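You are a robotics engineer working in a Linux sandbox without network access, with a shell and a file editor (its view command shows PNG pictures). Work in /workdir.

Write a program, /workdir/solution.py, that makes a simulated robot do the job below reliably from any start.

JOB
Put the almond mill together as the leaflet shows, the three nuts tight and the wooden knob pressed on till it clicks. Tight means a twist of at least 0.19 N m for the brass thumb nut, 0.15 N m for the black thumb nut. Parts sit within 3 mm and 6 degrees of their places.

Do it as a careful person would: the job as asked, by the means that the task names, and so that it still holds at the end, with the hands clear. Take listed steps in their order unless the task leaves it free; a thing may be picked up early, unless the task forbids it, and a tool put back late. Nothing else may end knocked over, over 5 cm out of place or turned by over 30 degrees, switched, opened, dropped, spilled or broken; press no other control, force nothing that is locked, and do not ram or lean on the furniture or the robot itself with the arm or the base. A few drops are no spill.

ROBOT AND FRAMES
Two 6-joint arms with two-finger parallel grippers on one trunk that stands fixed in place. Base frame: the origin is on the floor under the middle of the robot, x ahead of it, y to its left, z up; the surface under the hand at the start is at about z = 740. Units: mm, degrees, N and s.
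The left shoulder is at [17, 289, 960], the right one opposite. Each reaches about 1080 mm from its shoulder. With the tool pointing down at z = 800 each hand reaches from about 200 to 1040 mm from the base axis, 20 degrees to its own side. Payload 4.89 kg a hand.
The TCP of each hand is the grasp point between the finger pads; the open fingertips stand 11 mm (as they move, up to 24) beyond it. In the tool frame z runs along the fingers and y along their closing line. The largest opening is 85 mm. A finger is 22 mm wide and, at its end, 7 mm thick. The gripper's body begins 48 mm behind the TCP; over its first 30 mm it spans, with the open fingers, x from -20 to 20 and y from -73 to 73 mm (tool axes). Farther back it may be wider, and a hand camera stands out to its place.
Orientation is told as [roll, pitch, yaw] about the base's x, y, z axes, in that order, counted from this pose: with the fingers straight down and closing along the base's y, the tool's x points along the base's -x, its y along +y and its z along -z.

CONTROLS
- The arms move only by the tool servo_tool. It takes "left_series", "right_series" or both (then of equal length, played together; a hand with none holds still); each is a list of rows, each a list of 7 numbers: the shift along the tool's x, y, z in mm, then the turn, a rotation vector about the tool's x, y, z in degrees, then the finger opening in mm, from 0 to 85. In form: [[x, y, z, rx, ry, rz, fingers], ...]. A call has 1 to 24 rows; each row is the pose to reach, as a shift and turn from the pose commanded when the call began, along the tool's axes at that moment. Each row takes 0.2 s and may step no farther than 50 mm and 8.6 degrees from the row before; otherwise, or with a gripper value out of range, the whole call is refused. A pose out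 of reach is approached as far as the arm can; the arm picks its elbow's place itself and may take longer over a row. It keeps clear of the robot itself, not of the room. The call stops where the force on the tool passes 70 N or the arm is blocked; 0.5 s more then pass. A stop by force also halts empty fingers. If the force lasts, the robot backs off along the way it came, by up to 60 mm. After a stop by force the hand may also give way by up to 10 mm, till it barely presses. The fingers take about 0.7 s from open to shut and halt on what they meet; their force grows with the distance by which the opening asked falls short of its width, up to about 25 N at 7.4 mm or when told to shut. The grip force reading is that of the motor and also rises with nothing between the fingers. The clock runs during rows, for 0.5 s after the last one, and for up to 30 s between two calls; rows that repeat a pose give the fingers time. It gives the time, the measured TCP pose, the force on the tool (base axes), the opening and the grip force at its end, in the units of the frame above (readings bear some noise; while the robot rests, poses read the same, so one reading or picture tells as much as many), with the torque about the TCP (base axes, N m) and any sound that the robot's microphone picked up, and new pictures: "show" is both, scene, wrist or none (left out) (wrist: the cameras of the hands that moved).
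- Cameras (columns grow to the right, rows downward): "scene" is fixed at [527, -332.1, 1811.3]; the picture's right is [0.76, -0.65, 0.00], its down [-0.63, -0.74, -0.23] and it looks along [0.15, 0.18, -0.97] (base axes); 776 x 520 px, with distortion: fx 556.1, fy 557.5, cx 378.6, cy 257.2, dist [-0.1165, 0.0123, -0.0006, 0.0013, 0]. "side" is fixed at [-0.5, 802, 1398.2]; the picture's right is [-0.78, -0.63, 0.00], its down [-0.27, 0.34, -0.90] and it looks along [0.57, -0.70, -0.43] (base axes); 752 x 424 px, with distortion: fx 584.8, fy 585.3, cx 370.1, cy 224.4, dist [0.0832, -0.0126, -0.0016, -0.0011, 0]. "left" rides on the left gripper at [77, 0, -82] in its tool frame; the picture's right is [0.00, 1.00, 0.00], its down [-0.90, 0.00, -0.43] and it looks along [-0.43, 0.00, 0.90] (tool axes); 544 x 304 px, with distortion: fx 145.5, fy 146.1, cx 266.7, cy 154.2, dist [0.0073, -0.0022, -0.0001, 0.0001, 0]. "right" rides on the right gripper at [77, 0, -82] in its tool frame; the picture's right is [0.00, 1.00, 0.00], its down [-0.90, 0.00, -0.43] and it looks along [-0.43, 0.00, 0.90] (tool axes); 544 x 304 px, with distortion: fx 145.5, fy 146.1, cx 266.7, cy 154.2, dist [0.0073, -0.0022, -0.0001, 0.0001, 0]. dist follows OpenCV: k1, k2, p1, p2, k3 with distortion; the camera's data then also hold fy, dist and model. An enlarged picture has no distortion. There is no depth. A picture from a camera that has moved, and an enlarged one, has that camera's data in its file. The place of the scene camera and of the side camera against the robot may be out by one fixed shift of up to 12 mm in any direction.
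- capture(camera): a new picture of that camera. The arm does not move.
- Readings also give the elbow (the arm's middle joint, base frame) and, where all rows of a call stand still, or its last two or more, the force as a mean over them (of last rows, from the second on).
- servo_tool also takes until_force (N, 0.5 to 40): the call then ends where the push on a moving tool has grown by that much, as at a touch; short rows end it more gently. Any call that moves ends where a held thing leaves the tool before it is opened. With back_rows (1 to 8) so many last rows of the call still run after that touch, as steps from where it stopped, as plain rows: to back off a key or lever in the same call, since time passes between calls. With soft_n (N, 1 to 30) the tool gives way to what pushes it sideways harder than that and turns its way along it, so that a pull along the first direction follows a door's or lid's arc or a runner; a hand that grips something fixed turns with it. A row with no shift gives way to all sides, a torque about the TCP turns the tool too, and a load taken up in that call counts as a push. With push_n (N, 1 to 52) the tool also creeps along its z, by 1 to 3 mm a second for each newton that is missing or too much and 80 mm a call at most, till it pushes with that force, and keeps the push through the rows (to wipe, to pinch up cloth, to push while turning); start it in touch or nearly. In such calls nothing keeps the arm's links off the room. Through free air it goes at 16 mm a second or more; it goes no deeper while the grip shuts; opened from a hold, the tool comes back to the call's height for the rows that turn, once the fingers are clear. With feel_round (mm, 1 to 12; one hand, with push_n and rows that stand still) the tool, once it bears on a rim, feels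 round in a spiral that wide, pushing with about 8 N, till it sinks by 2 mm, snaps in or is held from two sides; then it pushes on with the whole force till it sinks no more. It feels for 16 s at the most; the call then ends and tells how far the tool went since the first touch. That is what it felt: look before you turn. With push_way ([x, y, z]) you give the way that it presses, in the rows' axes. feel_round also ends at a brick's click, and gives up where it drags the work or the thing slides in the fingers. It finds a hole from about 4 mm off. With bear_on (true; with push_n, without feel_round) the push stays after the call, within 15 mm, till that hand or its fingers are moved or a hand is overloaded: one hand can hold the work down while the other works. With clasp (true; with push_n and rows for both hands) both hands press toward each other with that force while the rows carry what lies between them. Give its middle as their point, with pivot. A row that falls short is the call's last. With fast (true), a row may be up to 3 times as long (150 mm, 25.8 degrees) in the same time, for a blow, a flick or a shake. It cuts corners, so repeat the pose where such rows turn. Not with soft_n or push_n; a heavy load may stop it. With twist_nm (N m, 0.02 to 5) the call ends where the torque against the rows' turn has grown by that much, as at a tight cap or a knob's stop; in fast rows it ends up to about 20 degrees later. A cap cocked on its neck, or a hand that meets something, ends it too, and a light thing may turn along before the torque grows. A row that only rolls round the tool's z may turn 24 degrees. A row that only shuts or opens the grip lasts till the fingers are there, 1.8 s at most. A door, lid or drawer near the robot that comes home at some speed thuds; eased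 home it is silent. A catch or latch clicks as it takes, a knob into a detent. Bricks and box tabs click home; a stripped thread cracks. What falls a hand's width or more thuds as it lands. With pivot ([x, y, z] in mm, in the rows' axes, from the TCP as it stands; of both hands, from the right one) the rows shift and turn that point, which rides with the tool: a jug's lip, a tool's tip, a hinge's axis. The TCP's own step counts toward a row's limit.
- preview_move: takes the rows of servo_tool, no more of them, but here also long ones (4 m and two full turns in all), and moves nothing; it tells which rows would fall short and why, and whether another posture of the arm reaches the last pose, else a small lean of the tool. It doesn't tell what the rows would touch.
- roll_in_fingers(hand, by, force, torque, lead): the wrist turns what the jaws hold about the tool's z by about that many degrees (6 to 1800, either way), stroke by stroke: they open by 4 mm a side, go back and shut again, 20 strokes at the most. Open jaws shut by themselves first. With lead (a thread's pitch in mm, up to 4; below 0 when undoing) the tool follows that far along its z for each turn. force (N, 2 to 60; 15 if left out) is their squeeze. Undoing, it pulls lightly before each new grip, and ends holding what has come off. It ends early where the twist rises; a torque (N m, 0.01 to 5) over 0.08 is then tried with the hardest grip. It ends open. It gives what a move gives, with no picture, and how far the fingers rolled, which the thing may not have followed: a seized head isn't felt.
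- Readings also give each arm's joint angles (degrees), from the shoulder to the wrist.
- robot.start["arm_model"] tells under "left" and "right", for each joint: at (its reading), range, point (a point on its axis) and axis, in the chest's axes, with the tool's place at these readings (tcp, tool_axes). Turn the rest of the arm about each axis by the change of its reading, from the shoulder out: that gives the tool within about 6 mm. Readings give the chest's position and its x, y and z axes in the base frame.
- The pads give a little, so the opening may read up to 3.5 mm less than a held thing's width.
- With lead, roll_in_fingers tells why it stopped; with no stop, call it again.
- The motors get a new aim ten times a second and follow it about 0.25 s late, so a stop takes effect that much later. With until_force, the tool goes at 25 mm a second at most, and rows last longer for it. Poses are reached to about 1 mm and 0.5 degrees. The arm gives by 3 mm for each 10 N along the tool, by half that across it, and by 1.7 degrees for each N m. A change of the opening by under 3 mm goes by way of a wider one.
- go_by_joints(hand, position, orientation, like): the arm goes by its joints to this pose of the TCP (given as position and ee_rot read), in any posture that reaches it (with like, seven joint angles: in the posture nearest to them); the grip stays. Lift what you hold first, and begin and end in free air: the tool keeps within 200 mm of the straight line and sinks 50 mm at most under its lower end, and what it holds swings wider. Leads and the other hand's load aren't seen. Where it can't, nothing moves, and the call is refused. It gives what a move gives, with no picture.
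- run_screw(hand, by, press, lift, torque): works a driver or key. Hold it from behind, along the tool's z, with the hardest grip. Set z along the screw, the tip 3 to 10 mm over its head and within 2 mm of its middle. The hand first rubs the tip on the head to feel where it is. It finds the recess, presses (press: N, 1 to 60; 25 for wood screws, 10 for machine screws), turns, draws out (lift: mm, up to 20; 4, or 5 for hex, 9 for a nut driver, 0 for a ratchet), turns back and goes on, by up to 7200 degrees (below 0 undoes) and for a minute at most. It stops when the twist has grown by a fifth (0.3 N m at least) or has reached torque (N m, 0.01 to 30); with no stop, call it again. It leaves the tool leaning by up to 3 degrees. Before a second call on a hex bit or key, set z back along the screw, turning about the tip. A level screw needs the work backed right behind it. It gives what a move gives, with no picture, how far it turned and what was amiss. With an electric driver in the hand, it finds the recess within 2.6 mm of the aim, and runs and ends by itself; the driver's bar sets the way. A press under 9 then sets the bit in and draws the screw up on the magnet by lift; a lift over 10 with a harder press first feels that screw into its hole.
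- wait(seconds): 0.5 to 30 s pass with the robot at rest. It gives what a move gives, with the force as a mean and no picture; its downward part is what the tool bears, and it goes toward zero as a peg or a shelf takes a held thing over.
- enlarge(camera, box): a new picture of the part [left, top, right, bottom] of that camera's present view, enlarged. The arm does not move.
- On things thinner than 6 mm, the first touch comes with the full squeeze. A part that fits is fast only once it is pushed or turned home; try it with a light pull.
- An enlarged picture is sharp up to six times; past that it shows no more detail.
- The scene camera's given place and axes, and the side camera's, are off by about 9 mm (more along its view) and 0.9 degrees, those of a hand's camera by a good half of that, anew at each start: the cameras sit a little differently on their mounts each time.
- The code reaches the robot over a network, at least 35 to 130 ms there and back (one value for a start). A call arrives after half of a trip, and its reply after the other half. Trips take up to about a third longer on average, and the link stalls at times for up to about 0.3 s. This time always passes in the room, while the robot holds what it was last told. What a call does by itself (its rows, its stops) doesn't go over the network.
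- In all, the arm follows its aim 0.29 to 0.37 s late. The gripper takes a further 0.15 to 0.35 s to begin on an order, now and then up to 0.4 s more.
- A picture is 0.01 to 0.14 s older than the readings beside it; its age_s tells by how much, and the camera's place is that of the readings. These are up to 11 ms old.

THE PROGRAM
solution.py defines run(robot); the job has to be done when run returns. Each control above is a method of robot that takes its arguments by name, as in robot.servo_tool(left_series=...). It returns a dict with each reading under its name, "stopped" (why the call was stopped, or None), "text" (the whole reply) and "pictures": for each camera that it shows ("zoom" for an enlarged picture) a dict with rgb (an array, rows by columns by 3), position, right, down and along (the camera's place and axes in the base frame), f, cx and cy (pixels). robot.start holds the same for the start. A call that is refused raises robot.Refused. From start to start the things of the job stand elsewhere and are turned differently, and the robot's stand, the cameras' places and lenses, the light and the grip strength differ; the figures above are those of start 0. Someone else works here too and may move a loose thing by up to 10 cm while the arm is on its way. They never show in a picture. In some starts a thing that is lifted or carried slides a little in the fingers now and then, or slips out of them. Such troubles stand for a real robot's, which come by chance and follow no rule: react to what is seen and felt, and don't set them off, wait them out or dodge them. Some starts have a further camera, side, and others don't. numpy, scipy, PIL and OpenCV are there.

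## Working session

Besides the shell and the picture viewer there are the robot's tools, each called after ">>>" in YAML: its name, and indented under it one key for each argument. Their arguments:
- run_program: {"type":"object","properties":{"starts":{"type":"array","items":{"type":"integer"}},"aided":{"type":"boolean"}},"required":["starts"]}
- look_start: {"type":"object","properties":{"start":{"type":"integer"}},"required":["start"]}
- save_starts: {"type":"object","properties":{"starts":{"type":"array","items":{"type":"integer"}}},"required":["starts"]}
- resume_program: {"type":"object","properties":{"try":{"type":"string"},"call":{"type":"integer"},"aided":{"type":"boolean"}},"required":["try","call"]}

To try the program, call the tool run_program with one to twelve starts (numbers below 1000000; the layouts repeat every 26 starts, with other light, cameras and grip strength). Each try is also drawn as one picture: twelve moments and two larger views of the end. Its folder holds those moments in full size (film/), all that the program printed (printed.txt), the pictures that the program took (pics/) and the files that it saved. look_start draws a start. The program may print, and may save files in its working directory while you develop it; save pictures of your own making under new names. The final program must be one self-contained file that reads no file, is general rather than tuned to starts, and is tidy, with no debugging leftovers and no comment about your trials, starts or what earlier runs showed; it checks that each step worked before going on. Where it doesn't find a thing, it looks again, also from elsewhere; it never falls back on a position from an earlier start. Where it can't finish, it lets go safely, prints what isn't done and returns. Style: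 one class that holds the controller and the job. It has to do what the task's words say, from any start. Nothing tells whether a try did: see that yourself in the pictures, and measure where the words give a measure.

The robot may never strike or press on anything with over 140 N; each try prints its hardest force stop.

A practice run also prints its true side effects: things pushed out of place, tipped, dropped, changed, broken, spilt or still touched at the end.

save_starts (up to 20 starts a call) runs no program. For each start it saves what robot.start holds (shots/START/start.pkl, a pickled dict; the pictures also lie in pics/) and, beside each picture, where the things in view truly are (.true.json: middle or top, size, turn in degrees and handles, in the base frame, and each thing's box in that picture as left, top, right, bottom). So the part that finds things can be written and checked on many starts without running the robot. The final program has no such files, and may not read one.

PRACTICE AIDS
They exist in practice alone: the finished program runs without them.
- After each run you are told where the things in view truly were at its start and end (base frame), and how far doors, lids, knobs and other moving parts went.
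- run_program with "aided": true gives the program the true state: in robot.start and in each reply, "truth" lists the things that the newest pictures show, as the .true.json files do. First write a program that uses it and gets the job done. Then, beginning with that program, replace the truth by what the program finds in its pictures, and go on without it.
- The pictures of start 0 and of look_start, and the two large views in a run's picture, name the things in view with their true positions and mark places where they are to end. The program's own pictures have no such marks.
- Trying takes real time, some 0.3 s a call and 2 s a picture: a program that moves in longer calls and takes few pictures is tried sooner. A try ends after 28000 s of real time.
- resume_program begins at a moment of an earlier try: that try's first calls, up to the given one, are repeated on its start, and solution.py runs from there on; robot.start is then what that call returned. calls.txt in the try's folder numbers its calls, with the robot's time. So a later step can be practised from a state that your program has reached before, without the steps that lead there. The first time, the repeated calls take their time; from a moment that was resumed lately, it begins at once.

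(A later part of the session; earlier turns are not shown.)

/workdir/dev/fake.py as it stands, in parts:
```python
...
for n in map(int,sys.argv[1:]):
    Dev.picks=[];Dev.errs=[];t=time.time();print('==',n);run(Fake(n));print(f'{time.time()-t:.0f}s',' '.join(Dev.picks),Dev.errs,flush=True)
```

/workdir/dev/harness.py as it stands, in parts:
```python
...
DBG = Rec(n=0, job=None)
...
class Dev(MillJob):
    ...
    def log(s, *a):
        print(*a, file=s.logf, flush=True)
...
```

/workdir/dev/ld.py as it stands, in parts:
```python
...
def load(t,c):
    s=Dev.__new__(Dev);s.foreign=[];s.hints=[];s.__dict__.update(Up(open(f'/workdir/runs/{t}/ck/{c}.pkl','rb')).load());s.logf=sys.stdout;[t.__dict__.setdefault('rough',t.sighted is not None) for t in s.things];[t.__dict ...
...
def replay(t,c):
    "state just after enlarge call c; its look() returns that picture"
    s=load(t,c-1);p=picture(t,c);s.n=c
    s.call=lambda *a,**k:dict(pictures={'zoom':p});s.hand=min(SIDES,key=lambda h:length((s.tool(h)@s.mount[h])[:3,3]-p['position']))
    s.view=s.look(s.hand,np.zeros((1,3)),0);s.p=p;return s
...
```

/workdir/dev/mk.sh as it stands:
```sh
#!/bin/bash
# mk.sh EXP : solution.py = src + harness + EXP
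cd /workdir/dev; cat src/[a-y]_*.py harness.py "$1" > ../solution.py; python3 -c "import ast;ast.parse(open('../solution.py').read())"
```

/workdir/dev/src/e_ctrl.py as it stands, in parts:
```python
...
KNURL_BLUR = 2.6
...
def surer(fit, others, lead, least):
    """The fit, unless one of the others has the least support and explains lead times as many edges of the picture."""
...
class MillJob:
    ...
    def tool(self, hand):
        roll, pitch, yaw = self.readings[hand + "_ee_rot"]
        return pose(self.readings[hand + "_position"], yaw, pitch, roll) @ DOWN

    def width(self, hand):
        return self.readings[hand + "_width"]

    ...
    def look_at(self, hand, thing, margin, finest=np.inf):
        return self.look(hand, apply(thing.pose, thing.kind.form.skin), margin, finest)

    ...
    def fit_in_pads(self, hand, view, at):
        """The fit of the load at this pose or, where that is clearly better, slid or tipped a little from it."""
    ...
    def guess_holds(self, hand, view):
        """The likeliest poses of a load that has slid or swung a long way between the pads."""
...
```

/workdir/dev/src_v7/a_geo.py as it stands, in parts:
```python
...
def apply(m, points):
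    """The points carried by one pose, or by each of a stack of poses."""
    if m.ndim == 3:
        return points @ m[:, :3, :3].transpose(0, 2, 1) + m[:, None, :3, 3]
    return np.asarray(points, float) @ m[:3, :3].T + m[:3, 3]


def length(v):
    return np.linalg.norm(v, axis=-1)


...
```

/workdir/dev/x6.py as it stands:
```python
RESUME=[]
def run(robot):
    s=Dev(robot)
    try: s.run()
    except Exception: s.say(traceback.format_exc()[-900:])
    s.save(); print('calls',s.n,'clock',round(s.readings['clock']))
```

```bash
cd /workdir/dev; cat src/e_ctrl.py | sed -n 1,330p
```

```text
# ---------------------------------------------------------------- the job

ROW_SHIFT, ROW_TURN, ROW_ROLL, ROWS_A_CALL = 45.0, 8.0, 23.5, 20
TABLE_HEIGHT = 740.0
MOST_TILT, LEVEL_TILT = 61.0, 76.0
UP = np.array([0.0, 0.0, 1.0])
PITCH, STROKE = 1.0, 320.0
BRASS_TORQUE, BLACK_TORQUE = 0.19, 0.15
TILE = 0.357
KNURL_BLUR = 2.6
LOOKOUTS = [(600, -220), (600, 130), (880, -420), (850, 220)]
ATTEMPTS = 5


class Trouble(Exception):
    """A step did not go as it should."""


def make_thing(kind, at, margin=3.0):
    """Something in the room. `seat` is its pose on the mill body and `stage` the step that put it there,
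    `held` its pose in a hand, and `sighted` its pose by the scene camera. It is `rough` until it is looked at
    closely, and `cramped` if only a makeshift grip can get it away from where it lies. `tried` lists the poses
    from which it had to be set aside."""
    return Rec(kind=kind, pose=at, margin=margin, seat=None, stage=None, held=None, gripped=None, sighted=None,
               rough=True, cramped=False, tried=[])


def among(thing, things):
    return any(thing is t for t in things)


def fixture(solids, at, margin):
    return make_thing(Rec(name="fixture", form=shape(solids, grain=500)), at, margin)


def slimness(solid):
    """The further margin without which a thin pin could pass unseen between the points that cover a hand."""
    return max(0.0, 5.7 - max(solid.hi[:2] - solid.lo[:2]) / 2)


def skew_of(kind, grip):
    """By how much the pads turn a long part as they shut on it in this grip."""
    return 0.0 if kind.grip_x is None else wrap(bearing(grip[:3, 1]) - 90, 180)


def way_up(tool):
    """The step that raises the tool by 1 mm without shifting it along its closing line."""
    way = UP - tool[2, 1] * tool[:3, 1]
    return way / way[2]


def release_opening(width):
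    return min(FULL_OPENING, width + 6.5)


def unlike(kind, a, b):
    """By how many degrees two poses of a part differ, a round part's turn about its axis aside."""
    return length(untwist(inv(a) @ b)[3:5 if kind.turns is None else 6])


def surer(fit, others, lead, least):
    """The fit, unless one of the others has the least support and explains lead times as many edges of the picture."""
    def explained(f):
        return (f.support - 0.3) * f.count

    best = max(others, key=explained)
    return best if best.support > least and explained(best) > max(15, lead * explained(fit)) else fit


def crowding(gaps):
    """What it costs to come this near to things; infinite where they would be touched."""
    return np.inf if gaps.min() < 0 else np.sum(np.clip(1 - gaps / 12, 0, 1) ** 2)


def cheapest(choices, cost, complaint):
    least, choice = min(((cost(c), c) for c in choices), key=lambda pair: pair[0], default=(np.inf, None))
    if least == np.inf:
        raise Trouble(complaint)
    return choice


class MillJob:
    """Controls both arms and does the leaflet's steps."""

    def __init__(self, robot):
        self.robot = robot
        self.readings = dict(robot.start)
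        self.lens = {name: Rec(f=p["f"], centre=np.array([p["cx"], p["cy"]]), size=np.array(p["rgb"].shape[1::-1]))
                     for name, p in robot.start["pictures"].items()}
        self.base = {hand: np.add(robot.start["chest position"], robot.start["arm_model"][hand]["point"][0])
                     for hand in SIDES}
        self.opening = dict.fromkeys(SIDES, FULL_OPENING)
        self.mount = dict.fromkeys(SIDES, CAMERA_MOUNT)
        self.load = dict.fromkeys(SIDES)
        self.free_force = dict.fromkeys(SIDES)
        self.exits = {hand: [] for hand in SIDES}
        self.calibrated = []
        self.heard = ""
        self.table = fixture([box(-500, 2500, -2000, 2000, -500, 0)], shift(z=TABLE_HEIGHT), 0.3)
        self.front_edge = None
        self.room, self.strangers, self.foreign, self.things = [], [], [], []
        self.scene_errors, self.misses, self.hints = [], [], []
        self.body = None
        self.stage = 0
        self.placing, self.track = [], []

    # ------------------------------------------------------------ readings and plain moves

    def call(self, control, **arguments):
        reply = getattr(self.robot, control)(**arguments)
        self.readings.update(reply)
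        self.heard += reply["text"].partition("heard")[2].partition("\n")[0]
        for hand, thing in self.load.items():
            if thing:
                thing.pose = self.tool(hand) @ thing.held
        return reply

    def tool(self, hand):
        roll, pitch, yaw = self.readings[hand + "_ee_rot"]
        return pose(self.readings[hand + "_position"], yaw, pitch, roll) @ DOWN

    def width(self, hand):
        return self.readings[hand + "_width"]

    def force(self, hand):
        return np.array(self.readings[hand + "_contact_force"], float)

    def table_height(self):
        return self.table.pose[2, 3]

    def posture(self, hand, tools):
        return arm_posture(SIDES[hand], self.base[hand], np.array(tools))

    def play(self, hand, poses, **options):
        """Moves the tool through the poses, a row each, and returns the last reply."""
        for first in range(0, len(poses), ROWS_A_CALL):
            part_way = poses[first:first + ROWS_A_CALL]
            rows = [[*untwist(inv(self.tool(hand)) @ p).tolist(), self.opening[hand]] for p in part_way]
            reply = self.call("servo_tool", **{hand + "_series": rows}, **options)
            self.check_load(hand)
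            if reply["stopped"] or options:
                break
            if length(untwist(inv(self.tool(hand)) @ part_way[-1])) > 12:
                raise Trouble(f"the {hand} arm fell short")
        if reply["stopped"] and not options:
            raise Trouble(f"the {hand} arm was stopped: {reply['stopped']}")
        return reply

    def check_load(self, hand):
        thing = self.load[hand]
        if thing and self.width(hand) < 0.45 * thing.gripped:
            self.load[hand] = thing.held = None
            self.things = [t for t in self.things if t is not thing or t.seat is not None]
            self.exits[hand] = self.exits[hand] or [self.tool(hand)[:3, 3] + 40 * UP]
            raise Trouble(f"the {thing.kind.name} left the fingers")

    def between(self, hand, corners, step=ROW_SHIFT):
        """Poses along straight lines through the corners, spinning the way that the last joint allows."""
        arm = self.posture(hand, corners)
        states = []
        for corner, about in zip(corners, arm.heading + arm.roll):
            z = corner[:3, 2]
            lean = unit(np.cross([0, 0, -1], z)) * np.degrees(np.arccos(np.clip(-z[2], -1, 1)))
            turn = bearing((inv(twist([0, 0, 0, *lean])) @ corner @ DOWN)[:3, 0])
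            states.append(np.r_[corner[:3, 3], lean, about + wrap(turn - about)])
        poses = []
        for a, b in zip(states, states[1:]):
            d = b - a
            n = int(max(length(d[:3]) / step, (length(d[3:6]) + abs(d[6])) / ROW_TURN)) + 1
            poses += [twist(s) @ spin(s[6]) @ DOWN for s in a + np.arange(1, n + 1)[:, None] / n * d]
        return poses

    def line(self, hand, goal, step=ROW_SHIFT, **options):
        return self.play(hand, self.between(hand, [self.tool(hand), goal], step), **options)

    def touch(self, hand, goal, force=5.0, step=10.0):
        """Goes straight toward the goal and tells whether something was met on the way."""
        return bool(self.line(hand, goal, step, until_force=force)["stopped"])

    def roll(self, hand, angle, feed=0.0, step=ROW_ROLL, **options):
        """Turns the tool about its own axis, moving it along that by feed mm."""
        n = int(abs(angle) / step) + 1
        rows = [[0, 0, float(feed * k / n), 0, 0, float(angle * k / n), self.opening[hand]] for k in range(1, n + 1)]
        return self.call("servo_tool", **{hand + "_series": rows}, **options)

    def set_fingers(self, hand, opening):
        self.opening[hand] = float(opening)
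        self.call("servo_tool", **{hand + "_series": [[0, 0, 0, 0, 0, 0, float(opening)]]})

    # ------------------------------------------------------------ keeping clear

    def gaps(self, hand, tools, opening, load=None, ignore=(), beside=None, care=1.0):
        """The room left to each solid nearby and to the joints' ends, over all these tool poses.

        `beside` is the other hand's pose. Left out, that hand counts as parked unless it holds something.
        """
        tools = np.array(tools)
        arm = self.posture(hand, tools)
        if arm.room.min() < 0:
            return arm.room
        own = gripper(round(opening)).skin
        if load:
            own = np.vstack([own, apply(load.held, load.kind.form.skin)])
        points = np.vstack([apply(tools, own).reshape(-1, 3), arm.balls.reshape(-1, 3)])
        radii = np.r_[np.zeros(len(tools) * len(own)), np.tile(arm.radii, len(tools))]
        other = self.other(hand)
        if beside is None:
            beside = self.tool(other) if self.load[other] else self.rest(other)
        other_arm = self.posture(other, [beside])
        found = [*arm.room, np.min(cdist(points[-radii.nonzero()[0].size:], other_arm.balls[0])
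                                   - radii[radii > 0, None] - other_arm.radii) - 10]
        other_hand = make_thing(Rec(form=gripper(round(self.width(other)))), beside, 1.0)
        lo, hi = (points - radii[:, None]).min(0), (points + radii[:, None]).max(0)
        for thing in [self.table, other_hand, *self.room, *self.strangers, *self.things]:
            form = thing.kind.form
            middle = apply(thing.pose, form.middle)
            reach = form.radius + thing.margin + 20
            if thing is load or among(thing, ignore) or length(np.clip(middle, lo, hi) - middle) > reach:
                continue
            near = cdist(middle[None], points)[0] - radii < reach
            if near.any():
                local = apply(inv(thing.pose), points[near])
                hollow = np.max([-gap(hole, local) for hole in form.holes[:1]], axis=0, initial=-np.inf)
                found += [np.min(np.maximum(gap(solid, local), hollow) - radii[near]) - care * thing.margin - slimness(solid)
                          for solid in form.solids]
        return np.array(found)

    @staticmethod
    def other(hand):
        return "left" if hand == "right" else "right"

    def travel(self, hand, goal, opening=None):
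        """Goes to the goal by the lowest and shortest of some ways that keeps clear of everything."""
        start, load = self.tool(hand), self.load[hand]
        openings = {self.width(hand), self.width(hand) if opening is None else opening}

        def room(poses):
            return min(self.gaps(hand, poses, w, load, beside=self.tool(self.other(hand))).min() for w in openings)

        def on_the_way(share, height, pull):
            corner = (start if share < 0.5 else goal).copy()
            corner[:3, 3] += (share - round(share)) * (goal - start)[:3, 3]
            corner[2, 3] = height
            corner[:2, 3] += np.multiply(pull, [np.clip((corner[0, 3] - 400) / 300, pull[0] > 0, 1), SIDES[hand]])
            return corner

        top = max(start[2, 3], goal[2, 3])
        ways = [[start, goal]]
        detours = product([(50, 90), (-100, 130), (0, 200)], (0, 90, 200), [0])
        for pull, rise, inset in [*sorted(product([(0, 0), (-160, 0)], (0, 40, 90, 160, 240), (0.25, 0)),
                                          key=lambda way: way[1]), *detours]:
            ways.append([start, on_the_way(inset, top + rise, pull), on_the_way(1 - inset, top + rise, pull), goal])
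        ways += [[start, raised(start, rise), self.rest(hand), raised(goal, rise), goal] for rise in (150, 60, 0)]
        at_ends = min(room([start]), room([goal]))
        best = None, min(0.0, at_ends - 0.5)
        for way in ways:
            left = room(self.between(hand, way, 18.0))
            if left > best[1]:
                best = way, left
            if left > min(14.0, at_ends - 1):
                break
        if best[0] is None:
            raise Trouble(f"no clear way for the {hand} arm")
        if opening is not None:
            self.opening[hand] = float(opening)
        self.exits[hand] = []
        self.play(hand, self.between(hand, best[0]))
        self.exits[hand] = [self.tool(hand)[:3, 3]]

    @staticmethod
    def rest(hand):
        return pointing((270, 290 * SIDES[hand], 1060), 0)

    def park(self, hand):
        """Moves an empty hand out of the way."""
        if not self.load[hand] and length((self.tool(hand) - self.rest(hand))[:3, 3]) > 20:
            self.travel(hand, self.rest(hand))

    # ------------------------------------------------------------ close looks

    def look(self, hand, points, margin, finest=np.inf):
        """An enlarged view from the hand's camera of these points and margin mm round them, in finest pixels a mm at most."""
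        lens, camera = self.lens[hand], self.tool(hand) @ self.mount[hand]
        seen = apply(inv(camera), points)
        pixels, distance = project(lens, seen), max(seen[:, 2].mean(), 30)
        lo, hi = pixels.min(0), pixels.max(0)
        share = np.clip(np.max((hi - lo + 2 * margin * lens.f / distance) / lens.size), 1 / 6, 1)
        half = share * lens.size / 2
        middle = np.clip((lo + hi) / 2, half, lens.size - half)
        picture = self.call("enlarge", camera=hand, box=[*(middle - half).tolist(), *(middle + half).tolist()])["pictures"]["zoom"]
        view = make_view(shrunk(picture, min(1.0, finest * distance / picture["f"])), camera)
        view.covers = [(gripper(round(self.width(h))), self.tool(h), 1.5) for h in SIDES]
        return view

    def look_at(self, hand, thing, margin, finest=np.inf):
        return self.look(hand, apply(thing.pose, thing.kind.form.skin), margin, finest)

    def edges(self, view, thing, at):
        covers = [(t.kind.form, t.pose, 0.6) for t in self.things if t is not thing]
        return edges_seen(view, thing.kind, at, covers)

    def fit_on_level(self, view, thing, reach, turn, at=None):
        """Where the thing is in the view, within reach mm and turn degrees of where it was thought to be."""
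        at = thing.pose if at is None else at
        turn_step, step = np.degrees(1.0 / thing.kind.form.radius), max(1.0, reach / 16)
        turns = [turned(thing.kind, at, angle) for angle in span(turn, turn_step * step)]
        at = search(view, self.edges(view, thing, at), turns, level_shifts(reach, step), step)[0]
        turns = [turned(thing.kind, at, angle) for angle in span(min(turn, 4 * turn_step), 0.6 * turn_step)]
        return match(view, self.edges(view, thing, at), turns, level_shifts(3, 0.6), 0.6, on_plane, [2, 2, 0.15, 3])

    def mill_edges(self, view):
        """The edges of the mill as far as it is built, in the body's frame."""
        each = [(t.seat, self.edges(view, t, t.pose)) for t in self.mill()]
        return Rec(points=np.vstack([apply(seat, e.points) for seat, e in each]),
                   tangents=np.vstack([e.tangents @ seat[:3, :3].T for seat, e in each]))

    def find_mill(self, hand):
        """Looks at the mill, as far as it is in sight, and follows it if it has shifted a little."""
        view = self.look(hand, np.vstack([apply(t.pose, t.kind.form.skin) for t in self.mill()]), 0)
        edges = self.mill_edges(view)
        if len(edges.points) < 80:
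            return
        fit = refine(view, edges, partial(on_plane, self.body.pose), [0.2, 0.2, 0, 0.1])
        turns = [self.body.pose @ spin(angle) for angle in span(4, 0.7)]
        wider = match(view, edges, turns, level_shifts(8, 0.8), 0.8, on_plane, [1, 1, 0, 1])
        fit = wider if wider.support > fit.support + 0.06 else fit
        if fit.support < 0.4:
            raise Trouble("the mill is not where it was")
        self.move_body(fit.pose)
```

```bash
cd /workdir/dev; cat src/e_ctrl.py | sed -n 330,620p
```

```text
    def move_body(self, at):
        for thing in self.mill():
            thing.pose = at @ thing.seat

    def views_round_body(self, hand):
        target = apply(self.body.pose, [0, 0, 60])
        heading = self.posture(hand, [pointing(target, 0)]).heading[0]
        for turn, least_tilt in ((-110, 0), (-30, 35), (35, 0), (110, 25)):
            for tilt, height in product(range(least_tilt, 50, 10), (175, 215)):
                spot = pointing(target, heading, tilt) @ spin(turn) @ shift(-35, 0, -height)
                if self.gaps(hand, [spot], FULL_OPENING).min() > 10:
                    self.travel(hand, spot, FULL_OPENING)
                    yield self.tool(hand), self.look_at(hand, self.body, 18)
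                    break

    def calibrate(self, hand):
        """Finds how the hand's camera sits on its mount, and the body's pose, from views all round the body."""
        def misses(x):
            at = nudged(self.body.pose, [*x[6:9], 0, 0, x[9]]) @ middle
            each = [untwist(inv(at) @ tool @ CAMERA_MOUNT @ twist(x[:6]) @ s @ middle) / [0.2, 0.2, 0.4, 0.2, 0.2, 0.1]
                    for tool, s in seen]
            return np.concatenate([*each, x[:6] / [5, 5, 8, 0.6, 0.6, 0.6], [(at[2, 3] - 60 - TABLE_HEIGHT) / 0.3]])

        views, middle = list(self.views_round_body(hand)), shift(z=60)
        for rough in (True, False, False):
            seen = []
            for tool, view in views:
                view.camera, at = tool @ self.mount[hand], self.body.pose
                if rough:
                    at = self.fit_on_level(view, self.body, 20, 3).pose
                    shifts = lattice(span(7.5, 1.5), span(7.5, 1.5), span(12, 1.5))
                    at = search(view, self.edges(view, self.body, at), [at], shifts, 1.5)[0]
                fit = refine(view, self.edges(view, self.body, at), partial(in_space, at), [5, 5, 8, 1, 1, 1], (6, 4, 2.5, 2, 2))
                if fit.support > 0.5:
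                    seen.append((tool, inv(view.camera) @ fit.pose))
            if len(seen) < 3:
                raise Trouble(f"the {hand} camera does not see the body well")
            found = least_squares(misses, np.zeros(10), loss="soft_l1", f_scale=2)
            self.mount[hand] = CAMERA_MOUNT @ twist(found.x[:6])
            self.move_body(nudged(self.body.pose, [*found.x[6:9], 0, 0, found.x[9]]))
        if np.sqrt(np.mean(found.fun ** 2)) > 3:
            raise Trouble(f"the {hand} camera's views of the body disagree")
        self.table.pose[2, 3] = self.body.pose[2, 3]
        self.calibrated.append(hand)

    # ------------------------------------------------------------ taking hold

    def grips(self, thing):
        """The ways to hold a thing as it lies, each as the tool's pose in the thing's frame."""
        kind, tip, long = thing.kind, finger_tip(thing.kind.width), thing.kind.grip_x is not None
        places, arounds = [(kind.grip_x or 0, 0)], range(0, 360, 180 if long else 15)
        if thing.cramped and long:
            places += [(kind.form.middle[0] + k * (kind.form.hi - kind.form.lo)[0], 0) for k in span(0.15, 0.075)]
            arounds = lattice(arounds, span(30 * (kind.width < 40), 15)).sum(1)
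        if thing.cramped and kind is DRAWER:
            places += [(x, -13) for x, _ in places]
        if thing.cramped and kind is SPINDLE:
            places += [(0, lower) for lower in (13, 26, 39, 52)]
        shifts = lattice(span(10, 1), [0], np.arange(-24, 16, 0.5))
        corners = shifts[:, None] + [[-11, 0, tip], [11, 0, tip]]
        found = []
        for (x, lower), around, tilt in product(places, arounds, range(-165, 181, 15)):
            band = np.array([[x, 0, z - lower] for z in np.linspace(*kind.band, 9)])
            grip = pointing(band.mean(0), around, tilt) @ shift(z=-tip)
            tool = thing.pose @ grip
            rides_up = long and around % 180 and abs(tilt) % 150 == 15
            if tool[2, 2] > -np.cos(np.radians(MOST_TILT)) or abs(tool[2, 1]) > 0.14 + 0.5 * thing.cramped or rides_up:
                continue
            on_pad = apply(inv(grip), band) - shifts[:, None]
            inset = np.minimum(11 - abs(on_pad[..., 0]), np.minimum(tip - on_pad[..., 2], on_pad[..., 2] - tip + 37))
            cover = np.clip(inset + 0.5, 0, 3.5).mean(1) / 3.5 - 0.004 * length(shifts)
            cover[apply(tool, corners)[..., 2].min(1) < lowest(kind, thing.pose) + 1.3] = 0
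            if abs(tilt) <= 90:
                cover[apply(grip, corners)[..., 2].min(1) < kind.floor - lower] = 0
            if cover.max() > 0.15:
                makeshift = thing.cramped * (abs(x - kind.form.middle[0]) / 30 + abs(skew_of(kind, grip)) / 10
                                             + 4 * abs(tool[2, 1]) + abs(lower) / 30)
                found.append(Rec(at=grip @ shift(*shifts[cover.argmax()]),
                                 cost=np.degrees(np.arccos(min(-tool[2, 2], 1))) / 18 + 1 - cover.max() + makeshift))
        return sorted(found, key=lambda g: g.cost)

    def hover_height(self, thing, tool):
        """How far to raise the tool from its grip for the fingers to be well above the thing."""
        top = apply(thing.pose, thing.kind.form.skin)[:, 2].max()
        return top + 30 - apply(tool, gripper(round(thing.kind.width)).skin)[:, 2].min()

    @staticmethod
    def open_for(thing, grip):
        """The opening with which the fingers come down round the thing."""
        return min(FULL_OPENING, thing.kind.width + (5 if thing.cramped else 12) + 0.9 * abs(skew_of(thing.kind, grip)))

    def pick_cost(self, hand, thing, grip, ignore=()):
        tool = thing.pose @ grip
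        if self.posture(hand, [tool]).room.min() < 0:
            return np.inf
        stroke = [shift(*h * way_up(tool)) @ tool for h in np.linspace(0, self.hover_height(thing, tool), 3)]
        return crowding(self.gaps(hand, stroke, self.open_for(thing, grip), ignore=ignore, care=0.4 if thing.cramped else 1))

    def picking(self, thing, ignore=()):
        """The cost of some way to take the thing, infinite if there is none."""
        costs = (self.pick_cost(hand, thing, grip.at, ignore) for grip, hand in product(self.grips(thing), SIDES))
        return next((cost for cost in costs if cost < np.inf), np.inf)

    def plan(self, thing, goals, place_cost, hands=SIDES):
        """The best hand, grip and goal among those with which the thing can be both taken and placed."""
        best, known = Rec(cost=np.inf), {}
        for grip, hand in product(self.grips(thing), hands):
            if grip.cost + 2.5 > best.cost:
                break
            rolls = self.posture(hand, [self.tool(hand), thing.pose @ grip.at, *(g @ grip.at for g in goals)]).roll
            taking = grip.cost + self.pick_cost(hand, thing, grip.at) + abs(rolls[1] - rolls[0]) / 300
            taking += length(thing.pose[:2, 3] - self.tool(hand)[:2, 3]) / 1500
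            for goal, roll in zip(goals, rolls[2:]) if taking < best.cost else ():
                key = hand, *np.rint((goal @ grip.at)[:3] * [20, 20, 20, 0.5]).ravel()
                if key not in known:
                    known[key] = place_cost(hand, goal, grip.at)
                cost = taking + known[key] + abs(roll - rolls[1]) / 300
                if cost < best.cost:
                    best = Rec(cost=cost, hand=hand, grip=grip.at, goal=goal)
        return best if best.cost < np.inf else None

    def lowering_cost(self, thing, lift, upright=False):
        """A place_cost for bringing the thing straight down from lift mm above its goal."""
        def cost(hand, goal, grip):
            tool = goal @ grip
            if tool[2, 2] > -np.cos(np.radians(3 if upright else LEVEL_TILT if thing.kind is SPINDLE else MOST_TILT)):
                return np.inf
            if self.posture(hand, [tool]).room.min() < 0:
                return np.inf
            stroke = [raised(tool, h) for h in np.linspace(0, lift, int(lift / 30) + 2)]
            return crowding(self.gaps(hand, stroke, release_opening(thing.kind.width), ignore=[thing]))
        return cost

    def take(self, thing, plan):
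        """Looks at the thing from just above, grips it and lifts it. False if it lies otherwise than planned for."""
        hand, kind = plan.hand, thing.kind
        self.park(self.other(hand))
        planned = thing.pose @ plan.grip
        back = self.hover_height(thing, planned) * way_up(planned)
        self.travel(hand, shift(*back) @ planned, self.open_for(thing, plan.grip))
        self.find_loose(hand, thing)
        moved = abs(untwist(inv(planned) @ thing.pose @ plan.grip)).max()
        if moved > 9 or self.pick_cost(hand, thing, plan.grip) == np.inf:
            return False
        tool, pivot = thing.pose @ plan.grip, shift(apply(plan.grip, [0, 0, finger_tip(kind.width)])[0])
        thing.pose = thing.pose @ pivot @ spin(skew_of(kind, plan.grip)) @ inv(pivot)
        self.close_on(hand, thing, tool, back, kind.width)
        return self.lift(hand)

    def lift(self, hand):
        """Lifts what the fingers have shut on. If they only slide up along it, they let it go again: then False."""
        thing, tool = self.load[hand], self.tool(hand)
        ground = lowest(thing.kind, thing.pose)
        self.line(hand, raised(tool, 35), 15)
        self.exits[hand] = []
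        self.check_hold(hand)
        rise = lowest(thing.kind, thing.pose) - ground
        if rise < 13:
            self.touch(hand, tool, 4, 3)
            self.let_go(hand, 50)
            thing.pose, thing.rough = raised(thing.pose, ground - lowest(thing.kind, thing.pose)), True
        elif rise < 26:
            self.line(hand, raised(self.tool(hand), 35 - rise))
        return rise >= 13

    def close_on(self, hand, thing, tool, back, width):
        """Comes up to the tool pose from back, and shuts the fingers on the thing where it is this wide."""
        opening = self.opening[hand]
        self.line(hand, shift(*back - 25 * unit(back)) @ tool)
        met = self.touch(hand, tool, 8)
        if not met:
            self.set_fingers(hand, 0)
        if met or not -4.5 < self.width(hand) - width < 2.5:
            self.set_fingers(hand, opening)
            self.line(hand, shift(*back) @ tool)
            raise Trouble(f"the fingers did not get hold of the {thing.kind.name}")
        off = untwist(inv(self.tool(hand)) @ tool) * [1, 0, 1, 0, 1, 0]
        thing.held, thing.gripped, self.load[hand] = twist(off) @ inv(tool) @ thing.pose, width, thing

    def find_loose(self, hand, thing):
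        """Looks closely at where a loose part lies, and which way round."""
        kind, reach = thing.kind, 17 if thing.rough else 12
        view = self.look_at(hand, thing, reach + 2, KNURL_BLUR)
        fit = self.fit_on_level(view, thing, reach, 0 if looks_round(kind, thing.pose) else 8)
        if fit.support < (0.92 if thing.rough else 0.65):
            guesses = self.guess_rests(view, thing, max(reach, 0.4 * kind.form.radius))
            others = [self.fit_on_level(view, thing, 2, 0 if looks_round(kind, at) else 8, at) for at in guesses]
            fit = surer(fit, others, 1.08, 0.55)
            if leans(kind, fit.pose):
                fit = surer(fit, self.fit_leaning(view, thing, [fit.pose, *guesses]), 1.0, 0.5)
            elif fit.support < 0.65:
                fit = surer(fit, self.fit_leaning(view, thing, [fit.pose, *guesses]), 1.4, 0.68)
        if kind.leanings:
            end_for_end = turned(kind, fit.pose, 180)
            fit = surer(fit, [self.fit_on_level(view, thing, 0.5 * kind.form.radius, 6, end_for_end)], 1.08, 0.55)
        if fit.support < 0.5:
            if thing.sighted is not None:
                self.misses.append((kind, thing.sighted[:3, 3]))
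            raise Trouble(f"the {kind.name} is not where it was")
        self.confirm(thing, fit.pose)

    def guess_rests(self, view, thing, reach):
        """The likeliest poses for each way in which the part could lie near where it was thought to be."""
        kind, guesses = thing.kind, []
        spot = [*apply(thing.pose, kind.form.middle)[:2], lowest(kind, thing.pose)]
        for rest in kind.rests + kind.leanings * leans(kind, thing.pose):
            turns = span(0 if looks_round(kind, rest) else 5, np.degrees(1.5 / kind.form.radius))
            each = [search(view, self.edges(view, thing, at), [turned(kind, at, a) for a in turns], level_shifts(reach, 1.2), 1.2)
                    for at in (lying(kind, rest, spot, yaw) for yaw in headings(kind, rest, 15))]
            guesses += sorted(each, key=lambda guess: -guess[1])[:3]
        return [at for at, _ in sorted(guesses, key=lambda guess: -guess[1])[:12]]

    def fit_leaning(self, view, thing, guesses):
        """Fits of a part that leans on something, found by tipping the guesses further and further."""
        def tipped(at, angle, axis):
            at = turned(kind, at, angle, axis)
            ray = apply(at, kind.form.middle) - view.camera[:3, 3]
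            at = shift(*ray * (ground - lowest(kind, at)) / ray[2]) @ at
            return search(view, self.edges(view, thing, at), [at], level_shifts(4 + kind.form.radius / 12, 1.2), 1.2)

        kind, ground = thing.kind, lowest(thing.kind, thing.pose)
        beam = [tipped(at, 0, UP) for at in guesses]
        for angle in (14, 14, 14, 7, 7, 3.5, 2):
            tried = beam + [tipped(at, a, axis) for at, _ in beam for a in (angle, -angle) for axis in np.eye(3)]
            beam = []
            for at, score in sorted(tried, key=lambda guess: -guess[1]):
                if len(beam) < 5 and all(unlike(kind, at, other) > angle / 2 for other, _ in beam):
                    beam.append((at, score))
        return [refine(view, self.edges(view, thing, at), partial(nudged, at), [2, 2, 1.5, 3, 3, 3], (4, 3, 2.5, 2, 2))
                for at, _ in beam]

    def fit_in_pads(self, hand, view, at):
        """The fit of the load at this pose or, where that is clearly better, slid or tipped a little from it."""
        def in_pads(start, x):
            return tool @ twist([*x[:3], x[5], x[3], 0]) @ inv(tool) @ start @ spin(x[4])

        def slid(turns, sigma):
            tipped = [in_pads(at, [0, 0, 0, *t]) for t in turns]
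            shifts = lattice(span(7, 0.7), [0], span(9, 0.7)) @ tool[:3, :3].T
            return match(view, edges, tipped, shifts, 0.7, in_pads, [1.5, 0.2, 1.5, 3, skew, sigma])

        thing, tool = self.load[hand], self.tool(hand)
        long = thing.kind.grip_x is not None
        edges, skew = self.edges(view, thing, at), 3 if thing.kind.turns == 90 else 1 if long else 0.2
        fit = refine(view, edges, partial(in_pads, at), [1, 0.1, 0.3, 0.7, skew, 0.1])
        wider = slid(lattice(span(14, 2), span(1.5 * long, 1.5), [0]), 0.2)
        if max(fit.support, wider.support) < 0.6:
            askew = slid(lattice(span(10, 2.5), [0], span(8, 2)), 2)
            wider = askew if askew.support > wider.support + 0.15 else wider
        self.log("  hold", thing.kind.name, untwist(inv(tool) @ fit.pose @ inv(thing.held)), round(fit.support, 2), untwist(inv(tool) @ wider.pose @ inv(thing.held)), round(wider.support, 2), self.true_hold(hand))  # DEV
        return wider if wider.support > max(0.42, fit.support + (0.06 if long else 0.13)) else fit

    def guess_holds(self, hand, view):
        """The likeliest poses of a load that has slid or swung a long way between the pads."""
        def swung(at, angle):
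            return pivot @ pose(pitch=angle) @ inv(pivot) @ at

        thing, tool, guesses = self.load[hand], self.tool(hand), []
        pivot = tool @ shift(z=finger_tip(thing.gripped) - 10)
        shifts = lattice(span(12, 1.2), [0], span(6, 1.2)) @ tool[:3, :3].T
        for depth, angle in lattice(np.arange(0, min(45, 1.2 * thing.kind.form.radius), 12), span(60, 20)):
            at = swung(shift(*depth * tool[:3, 2]) @ thing.pose, angle)
            turns = [swung(at, a) for a in span(10, np.degrees(1.5 / thing.kind.form.radius))]
            guesses.append(search(view, self.edges(view, thing, at), turns, shifts, 1.2))
        return [at for at, _ in sorted(guesses, key=lambda guess: -guess[1])[:4]]

    def check_hold(self, hand, least=0.3):
        """Looks at how the load sits between the pads, and follows it if it has slid."""
        thing = self.load[hand]
        fit = self.fit_in_pads(hand, self.look_at(hand, thing, 10, KNURL_BLUR), thing.pose)
        if fit.support < 0.62 or self.width(hand) < thing.gripped - 2.5 and fit.support < 0.75:
            view = self.look_at(hand, thing, 35, KNURL_BLUR)
            near = self.fit_in_pads(hand, view, thing.pose)
            far = surer(near, [self.fit_in_pads(hand, view, at) for at in self.guess_holds(hand, view)], 1.25, 0.55)
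            fit = fit if far is near else far
        if length(untwist(inv(self.tool(hand)) @ fit.pose @ inv(thing.held))) > 3: self.say("  slid", thing.kind.name, self.n, untwist(inv(self.tool(hand)) @ fit.pose @ inv(thing.held)), round(fit.support, 2))  # DEV
        thing.pose, thing.held = fit.pose, inv(self.tool(hand)) @ fit.pose
        if fit.support < least:
            raise Trouble(f"the {thing.kind.name} does not sit well in the fingers")

    def let_go(self, hand, lift):
        thing, self.load[hand] = self.load[hand], None
        thing.held = None
        self.set_fingers(hand, release_opening(thing.gripped))
        if lift:
            self.line(hand, raised(self.tool(hand), lift), 30)
```

```bash
cd /workdir/dev; cat t13.py | head -40; cat t14.py | head -40; grep -h LAB ../runs/034_start*/log.txt | wc -l; grep -h "fell short" -B3 ../runs/034_start*/log.txt | cut -c1-260 | head -20
```

```text
exec(open('/workdir/dev/ld.py').read())
DBG.job=None
for c in (151,154):
    s=replay('033_start1',c); s.logf=open('/dev/null','w'); d=s.first(DRAWER); t=time.time()
    try: s.find_loose(s.hand,d); print(c,d.pose[:3,3],bearing(d.pose[:3,0]),time.time()-t)
    except Trouble as e: print(c,e)
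for tr,c in (('033_start4',213),('033_start4',216),('033_start1',162),('033_start1',173)):
    s=replay(tr,c); d=s.load[s.hand]; t=time.time()
    try: s.check_hold(s.hand)
    except Trouble as e: print(e)
    print(c,d.pose[:3,3],s.true_hold(s.hand),time.time()-t)
s=replay('033_start4',216);s.logf=open('/dev/null','w');s.check_hold(s.hand)
s.put_down=lambda h,g:print('goal',g,s.holding(h,g)); t=time.time(); s.put_back(s.hand); print(time.time()-t)
exec(open('/workdir/dev/ld.py').read())
import cProfile,pstats
DBG.job=None
s=replay('033_start1',151); s.logf=open('/dev/null','w'); d=s.first(DRAWER)
cProfile.run('s.find_loose(s.hand,d)','/tmp/p'); pstats.Stats('/tmp/p').sort_stats('cumtime').print_stats(16)
48
```

```bash
cd /workdir/dev; cat > t15.py <<'E'
exec(open('/workdir/dev/ld.py').read())
DBG.job=None
def err(s,thing,at):
    true=s.tool(s.hand)@s.true_held; k=thing.kind
    pts=k.form.skin
    if k.turns is None or k.turns==90:
        pts=np.array([[0,0,k.form.lo[2]],[0,0,k.form.hi[2]]])
    return length(apply(at,pts)-apply(true,pts)).max()
for tr in sys.argv[1:]:
    for l in open(f'/workdir/runs/{tr}/log.txt'):
        if not l.startswith('LAB'): continue
        c=int(l.split()[1]); t=time.time()
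        s=replay(tr,c); s.logf=open('/dev/null','w'); w=replay(tr,c+1); hand=s.hand; thing=s.load[hand]
        if thing is None: print('no load',l); continue
        fit=s.fit_in_pads(hand,s.look_at(hand,thing,10,KNURL_BLUR),thing.pose)
        s.call=w.call; view=s.look_at(hand,thing,35,KNURL_BLUR)
        near=s.fit_in_pads(hand,view,thing.pose); fars=[s.fit_in_pads(hand,view,at) for at in s.guess_holds(hand,view)]
        far=surer(near,fars,1.25,.55); true=s.fit_in_pads(hand,view,s.tool(hand)@s.true_held)
        f=lambda x:f'{x.support:.2f}/{x.count}/{err(s,thing,x.pose):.0f}'
        print(tr[-1],' '.join(l.split()[1:-2])[:18].ljust(18),' '.join(f'{float(v):4.0f}' for v in l.split()[-2:]),'w',s.width(hand),'fit',f(fit),'near',f(near),'fars',*map(f,fars),'true',f(true),'=>',f(fit if far is near or not(fit.support < 0.62 or s.width(hand) < thing.gripped - 2.5 and fit.support < 0.75) else far),f'{time.time()-t:.0f}s',flush=True)
E
export OMP_NUM_THREADS=1; (python3 t15.py 034_start2 034_start5 > /tmp/a.txt 2>&1 &) ; python3 t15.py 034_start8 034_start9 > /tmp/b.txt 2>&1; sleep 20; cat /tmp/a.txt /tmp/b.txt
```

```text
2 43 mill spindle      16    0 w 10.0 fit 0.73/217/9 near 0.78/217/11 fars 0.82/229/3 0.82/229/3 0.77/232/19 0.73/239/14 true 0.81/241/2 => 0.73/217/9 6s
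2 57 mill spindle      35    0 w 5.5 fit 0.45/212/38 near 0.64/212/31 fars 0.94/168/5 0.89/188/10 0.80/183/21 0.84/183/12 true 0.90/166/0 => 0.89/188/10 4s
2 71 mill spindle      41    0 w 5.4 fit 0.45/206/41 near 0.68/206/38 fars 0.91/186/2 0.85/176/12 0.76/178/20 0.78/183/17 true 0.79/188/0 => 0.91/186/2 3s
2 85 flour drawer      14    0 w 56.0 fit 0.57/392/14 near 0.66/392/8 fars 0.77/396/3 0.80/396/5 0.83/400/1 0.83/396/1 true 0.82/390/0 => 0.83/400/1 6s
2 101 flour drawer      5   23 w 58.2 fit 0.12/309/34 near 0.48/309/9 fars 0.88/327/1 0.83/323/1 0.78/360/1 0.79/199/5 true 0.83/322/0 => 0.88/327/1 5s
2 117 grinding ring    11    0 w 51.7 fit 0.69/195/2 near 0.59/195/4 fars 0.79/205/3 0.86/207/1 0.61/77/19 0.84/192/1 true 0.71/204/0 => 0.69/195/2 3s
2 153 wooden knob       3   28 w 28.5 fit 0.48/151/9 near 0.45/151/10 fars 0.72/151/1 0.79/149/1 0.66/91/34 0.82/151/1 true 0.79/150/0 => 0.82/151/1 3s
2 170 mill crank        5   20 w 22.3 fit 0.51/148/9 near 0.55/148/9 fars 0.92/60/133 0.77/60/121 0.78/158/1 0.86/160/5 true 0.66/162/0 => 0.86/160/5 4s
2 207 grinding cone     5  -23 w 31.4 fit 0.54/140/3 near 0.61/140/3 fars 0.72/166/1 0.72/166/1 0.70/138/1 0.70/138/1 true 0.60/166/0 => 0.72/166/1 2s
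2 223 bronze bush       3  -32 w 23.7 fit 0.73/82/9 near 0.76/82/9 fars 0.92/73/1 0.93/74/3 0.93/83/1 0.96/85/1 true 0.61/82/0 => 0.73/82/9 1s
2 240 mill hopper       5   29 w 76.3 fit 0.07/243/31 near 0.10/243/31 fars 0.81/193/2 0.82/196/2 0.82/198/2 0.83/197/2 true 0.57/192/1 => 0.83/197/2 5s
2 257 black thumb nu    4   22 w 25.5 fit 0.61/118/2 near 0.59/118/4 fars 0.75/126/2 0.81/124/2 0.86/119/2 0.87/120/1 true 0.75/136/4 => 0.87/120/1 2s
5 43 mill spindle      15    0 w 9.9 fit 0.79/248/6 near 0.81/248/6 fars 0.86/86/140 0.86/258/8 0.84/257/5 0.84/251/11 true 0.78/241/2 => 0.79/248/6 3s
5 57 mill spindle      34    0 w 7.1 fit 0.33/218/35 near 0.60/218/30 fars 0.79/48/163 0.79/47/143 0.77/39/136 0.83/53/135 true 0.74/184/0 => 0.33/218/35 4s
5 73 mill spindle      41    0 w 5.6 fit 0.46/204/39 near 0.65/204/39 fars 0.76/34/135 0.91/35/167 0.81/185/16 0.86/29/123 true 0.81/212/0 => 0.81/185/16 3s
5 88 flour drawer      17    0 w 55.8 fit 0.18/313/18 near 0.45/313/26 fars 0.72/407/4 0.76/407/4 0.70/445/4 0.61/455/8 true 0.44/401/1 => 0.76/407/4 7s
5 103 flour drawer      5  -32 w 56.0 fit 0.25/310/35 near 0.47/310/30 fars 0.87/247/2 0.82/261/2 0.81/227/3 0.87/261/3 true 0.73/260/4 => 0.87/261/3 7s
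5 119 grinding ring    12    0 w 52.0 fit 0.60/187/3 near 0.73/187/2 fars 0.77/201/1 0.78/204/3 0.84/191/1 0.82/188/1 true 0.62/205/0 => 0.84/191/1 3s
5 155 wooden knob       3   24 w 28.5 fit 0.52/149/9 near 0.52/149/8 fars 0.75/151/3 0.80/152/3 0.58/100/33 0.45/101/36 true 0.49/171/3 => 0.80/152/3 3s
5 173 mill crank        5   20 w 21.8 fit 0.64/153/9 near 0.67/153/8 fars 0.92/160/1 0.92/158/3 0.85/59/127 0.73/64/113 true 0.91/160/1 => 0.64/153/9 3s
5 191 mill bridge       5  -24 w 25.9 fit 0.51/148/20 near 0.57/148/16 fars 0.96/116/2 0.97/117/1 0.96/114/0 0.96/114/2 true 0.95/128/0 => 0.97/117/1 4s
5 220 bronze bush       3  -20 w 23.5 fit 0.85/80/4 near 0.80/80/4 fars 0.91/82/5 0.90/82/5 0.78/77/11 0.74/77/10 true 0.82/91/5 => 0.85/80/4 1s
5 237 mill hopper       5   27 w 74.2 fit 0.09/226/26 near 0.12/226/26 fars 0.81/199/1 0.81/199/1 0.85/200/1 0.85/198/1 true 0.64/195/0 => 0.85/200/1 4s
5 254 black thumb nu    4   28 w 25.5 fit 0.48/116/8 near 0.46/116/9 fars 0.88/120/3 0.87/120/3 0.88/120/3 0.87/120/3 true 0.76/133/4 => 0.88/120/3 2s
8 43 mill spindle      12    0 w 10.0 fit 0.74/223/4 near 0.78/223/8 fars 0.81/234/9 0.77/242/25 0.81/232/6 0.71/240/11 true 0.81/242/0 => 0.74/223/4 5s
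8 57 mill spindle      32    0 w 7.3 fit 0.41/225/33 near 0.45/225/33 fars 0.79/38/104 0.58/193/15 0.64/36/110 0.71/188/8 true 0.62/193/0 => 0.71/188/8 5s
8 73 mill spindle      42    0 w 4.9 fit 0.59/198/36 near 0.41/198/41 fars 0.64/14/103 0.70/183/8 0.75/28/72 0.67/186/16 true 0.73/191/0 => 0.70/183/8 4s
8 90 flour drawer      12    0 w 56.0 fit 0.51/366/4 near 0.53/366/4 fars 0.65/405/2 0.70/406/2 0.71/390/1 0.46/427/14 true 0.65/402/1 => 0.70/406/2 7s
8 105 flour drawer      5  -29 w 56.1 fit 0.21/371/32 near 0.30/371/31 fars 0.67/310/2 0.71/305/4 0.71/245/7 0.73/314/3 true 0.69/309/1 => 0.73/314/3 6s
8 120 grinding ring    12    0 w 52.0 fit 0.59/194/5 near 0.62/194/5 fars 0.81/205/1 0.85/208/0 0.83/190/0 0.38/154/19 true 0.77/204/0 => 0.85/208/0 4s
8 180 mill crank        5   23 w 22.1 fit 0.45/154/12 near 0.55/154/9 fars 0.92/172/3 0.89/172/2 0.89/177/2 0.90/173/2 true 0.87/174/1 => 0.92/172/3 4s
8 196 mill bridge       5  -24 w 26.1 fit 0.54/168/21 near 0.65/168/19 fars 0.90/135/2 0.89/137/3 0.91/114/2 0.90/128/1 true 0.78/135/4 => 0.90/135/2 4s
8 213 grinding cone     5   26 w 31.6 fit 0.49/150/4 near 0.43/150/5 fars 0.73/136/1 0.59/138/2 0.59/138/2 0.73/136/1 true 0.54/140/0 => 0.73/136/1 3s
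8 229 bronze bush       3   30 w 23.0 fit 0.50/78/13 near 0.51/78/13 fars 0.92/89/4 0.97/89/2 0.97/89/2 0.92/89/4 true 0.86/91/0 => 0.97/89/2 1s
8 246 mill hopper       5  -20 w 74.3 fit 0.17/242/21 near 0.57/242/5 fars 0.81/185/2 0.84/184/3 0.84/188/3 0.83/190/3 true 0.81/180/3 => 0.83/190/3 5s
8 263 black thumb nu    4   26 w 26.2 fit 0.47/118/5 near 0.45/118/4 fars 0.90/121/1 0.89/122/2 0.92/119/2 0.91/120/1 true 0.91/121/0 => 0.92/119/2 2s
9 43 mill spindle      14    0 w 9.9 fit 0.76/225/7 near 0.78/225/11 fars 0.85/226/10 0.86/227/20 0.84/226/5 0.87/226/13 true 0.83/224/0 => 0.76/225/7 2s
9 57 mill spindle      33    0 w 7.4 fit 0.59/220/26 near 0.64/220/27 fars 0.92/168/3 0.88/189/4 0.82/188/9 0.84/188/10 true 0.92/190/0 => 0.88/189/4 3s
9 71 mill spindle      44    0 w 5.5 fit 0.40/213/44 near 0.64/213/42 fars 0.90/195/3 0.79/185/15 0.90/179/8 0.74/184/20 true 0.93/193/1 => 0.90/195/3 3s
9 86 flour drawer      14    0 w 56.1 fit 0.51/300/9 near 0.56/300/18 fars 0.71/404/1 0.66/400/2 0.47/269/26 0.51/310/49 true 0.66/402/0 => 0.71/404/1 6s
9 101 flour drawer      5   26 w 58.4 fit 0.42/307/19 near 0.48/307/32 fars 0.90/193/1 0.75/312/2 0.75/311/2 0.80/265/1 true 0.72/310/2 => 0.75/312/2 6s
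9 116 grinding ring    12    0 w 51.4 fit 0.83/184/2 near 0.84/184/2 fars 0.82/199/2 0.85/186/1 0.85/203/1 0.86/201/1 true 0.63/198/4 => 0.83/184/2 2s
9 151 wooden knob       3  -21 w 28.0 fit 0.54/150/6 near 0.55/150/6 fars 0.87/109/0 0.89/110/1 0.87/92/1 0.89/91/1 true 0.76/111/0 => 0.89/110/1 3s
9 167 mill crank        5   25 w 22.0 fit 0.49/149/18 near 0.56/149/17 fars 0.88/153/4 0.93/149/7 0.87/142/10 0.76/59/128 true 0.89/154/8 => 0.93/149/7 4s
9 184 mill bridge       5   24 w 26.2 fit 0.11/149/38 near 0.47/149/18 fars 0.96/168/1 0.97/168/0 0.97/168/1 0.74/95/52 true 0.98/167/0 => 0.97/168/0 3s
9 201 grinding cone     5   18 w 31.7 fit 0.57/150/4 near 0.59/150/2 fars 0.58/139/2 0.55/139/1 0.62/136/2 0.56/147/3 true 0.63/142/0 => 0.57/150/4 3s
9 217 bronze bush       3   33 w 23.7 fit 0.44/81/13 near 0.44/81/13 fars 0.97/93/2 0.93/95/5 1.00/93/2 1.00/93/1 true 0.84/93/0 => 1.00/93/2 1s
9 234 mill hopper       5  -27 w 75.4 fit 0.15/226/28 near 0.43/226/13 fars 0.97/185/1 0.97/185/1 0.97/185/1 0.97/185/1 true 0.97/185/0 => 0.97/185/1 4s
```

```bash
cd /workdir/dev; cp -r src src_v8; ./mk.sh x6.py
```

```text
(no output)
```

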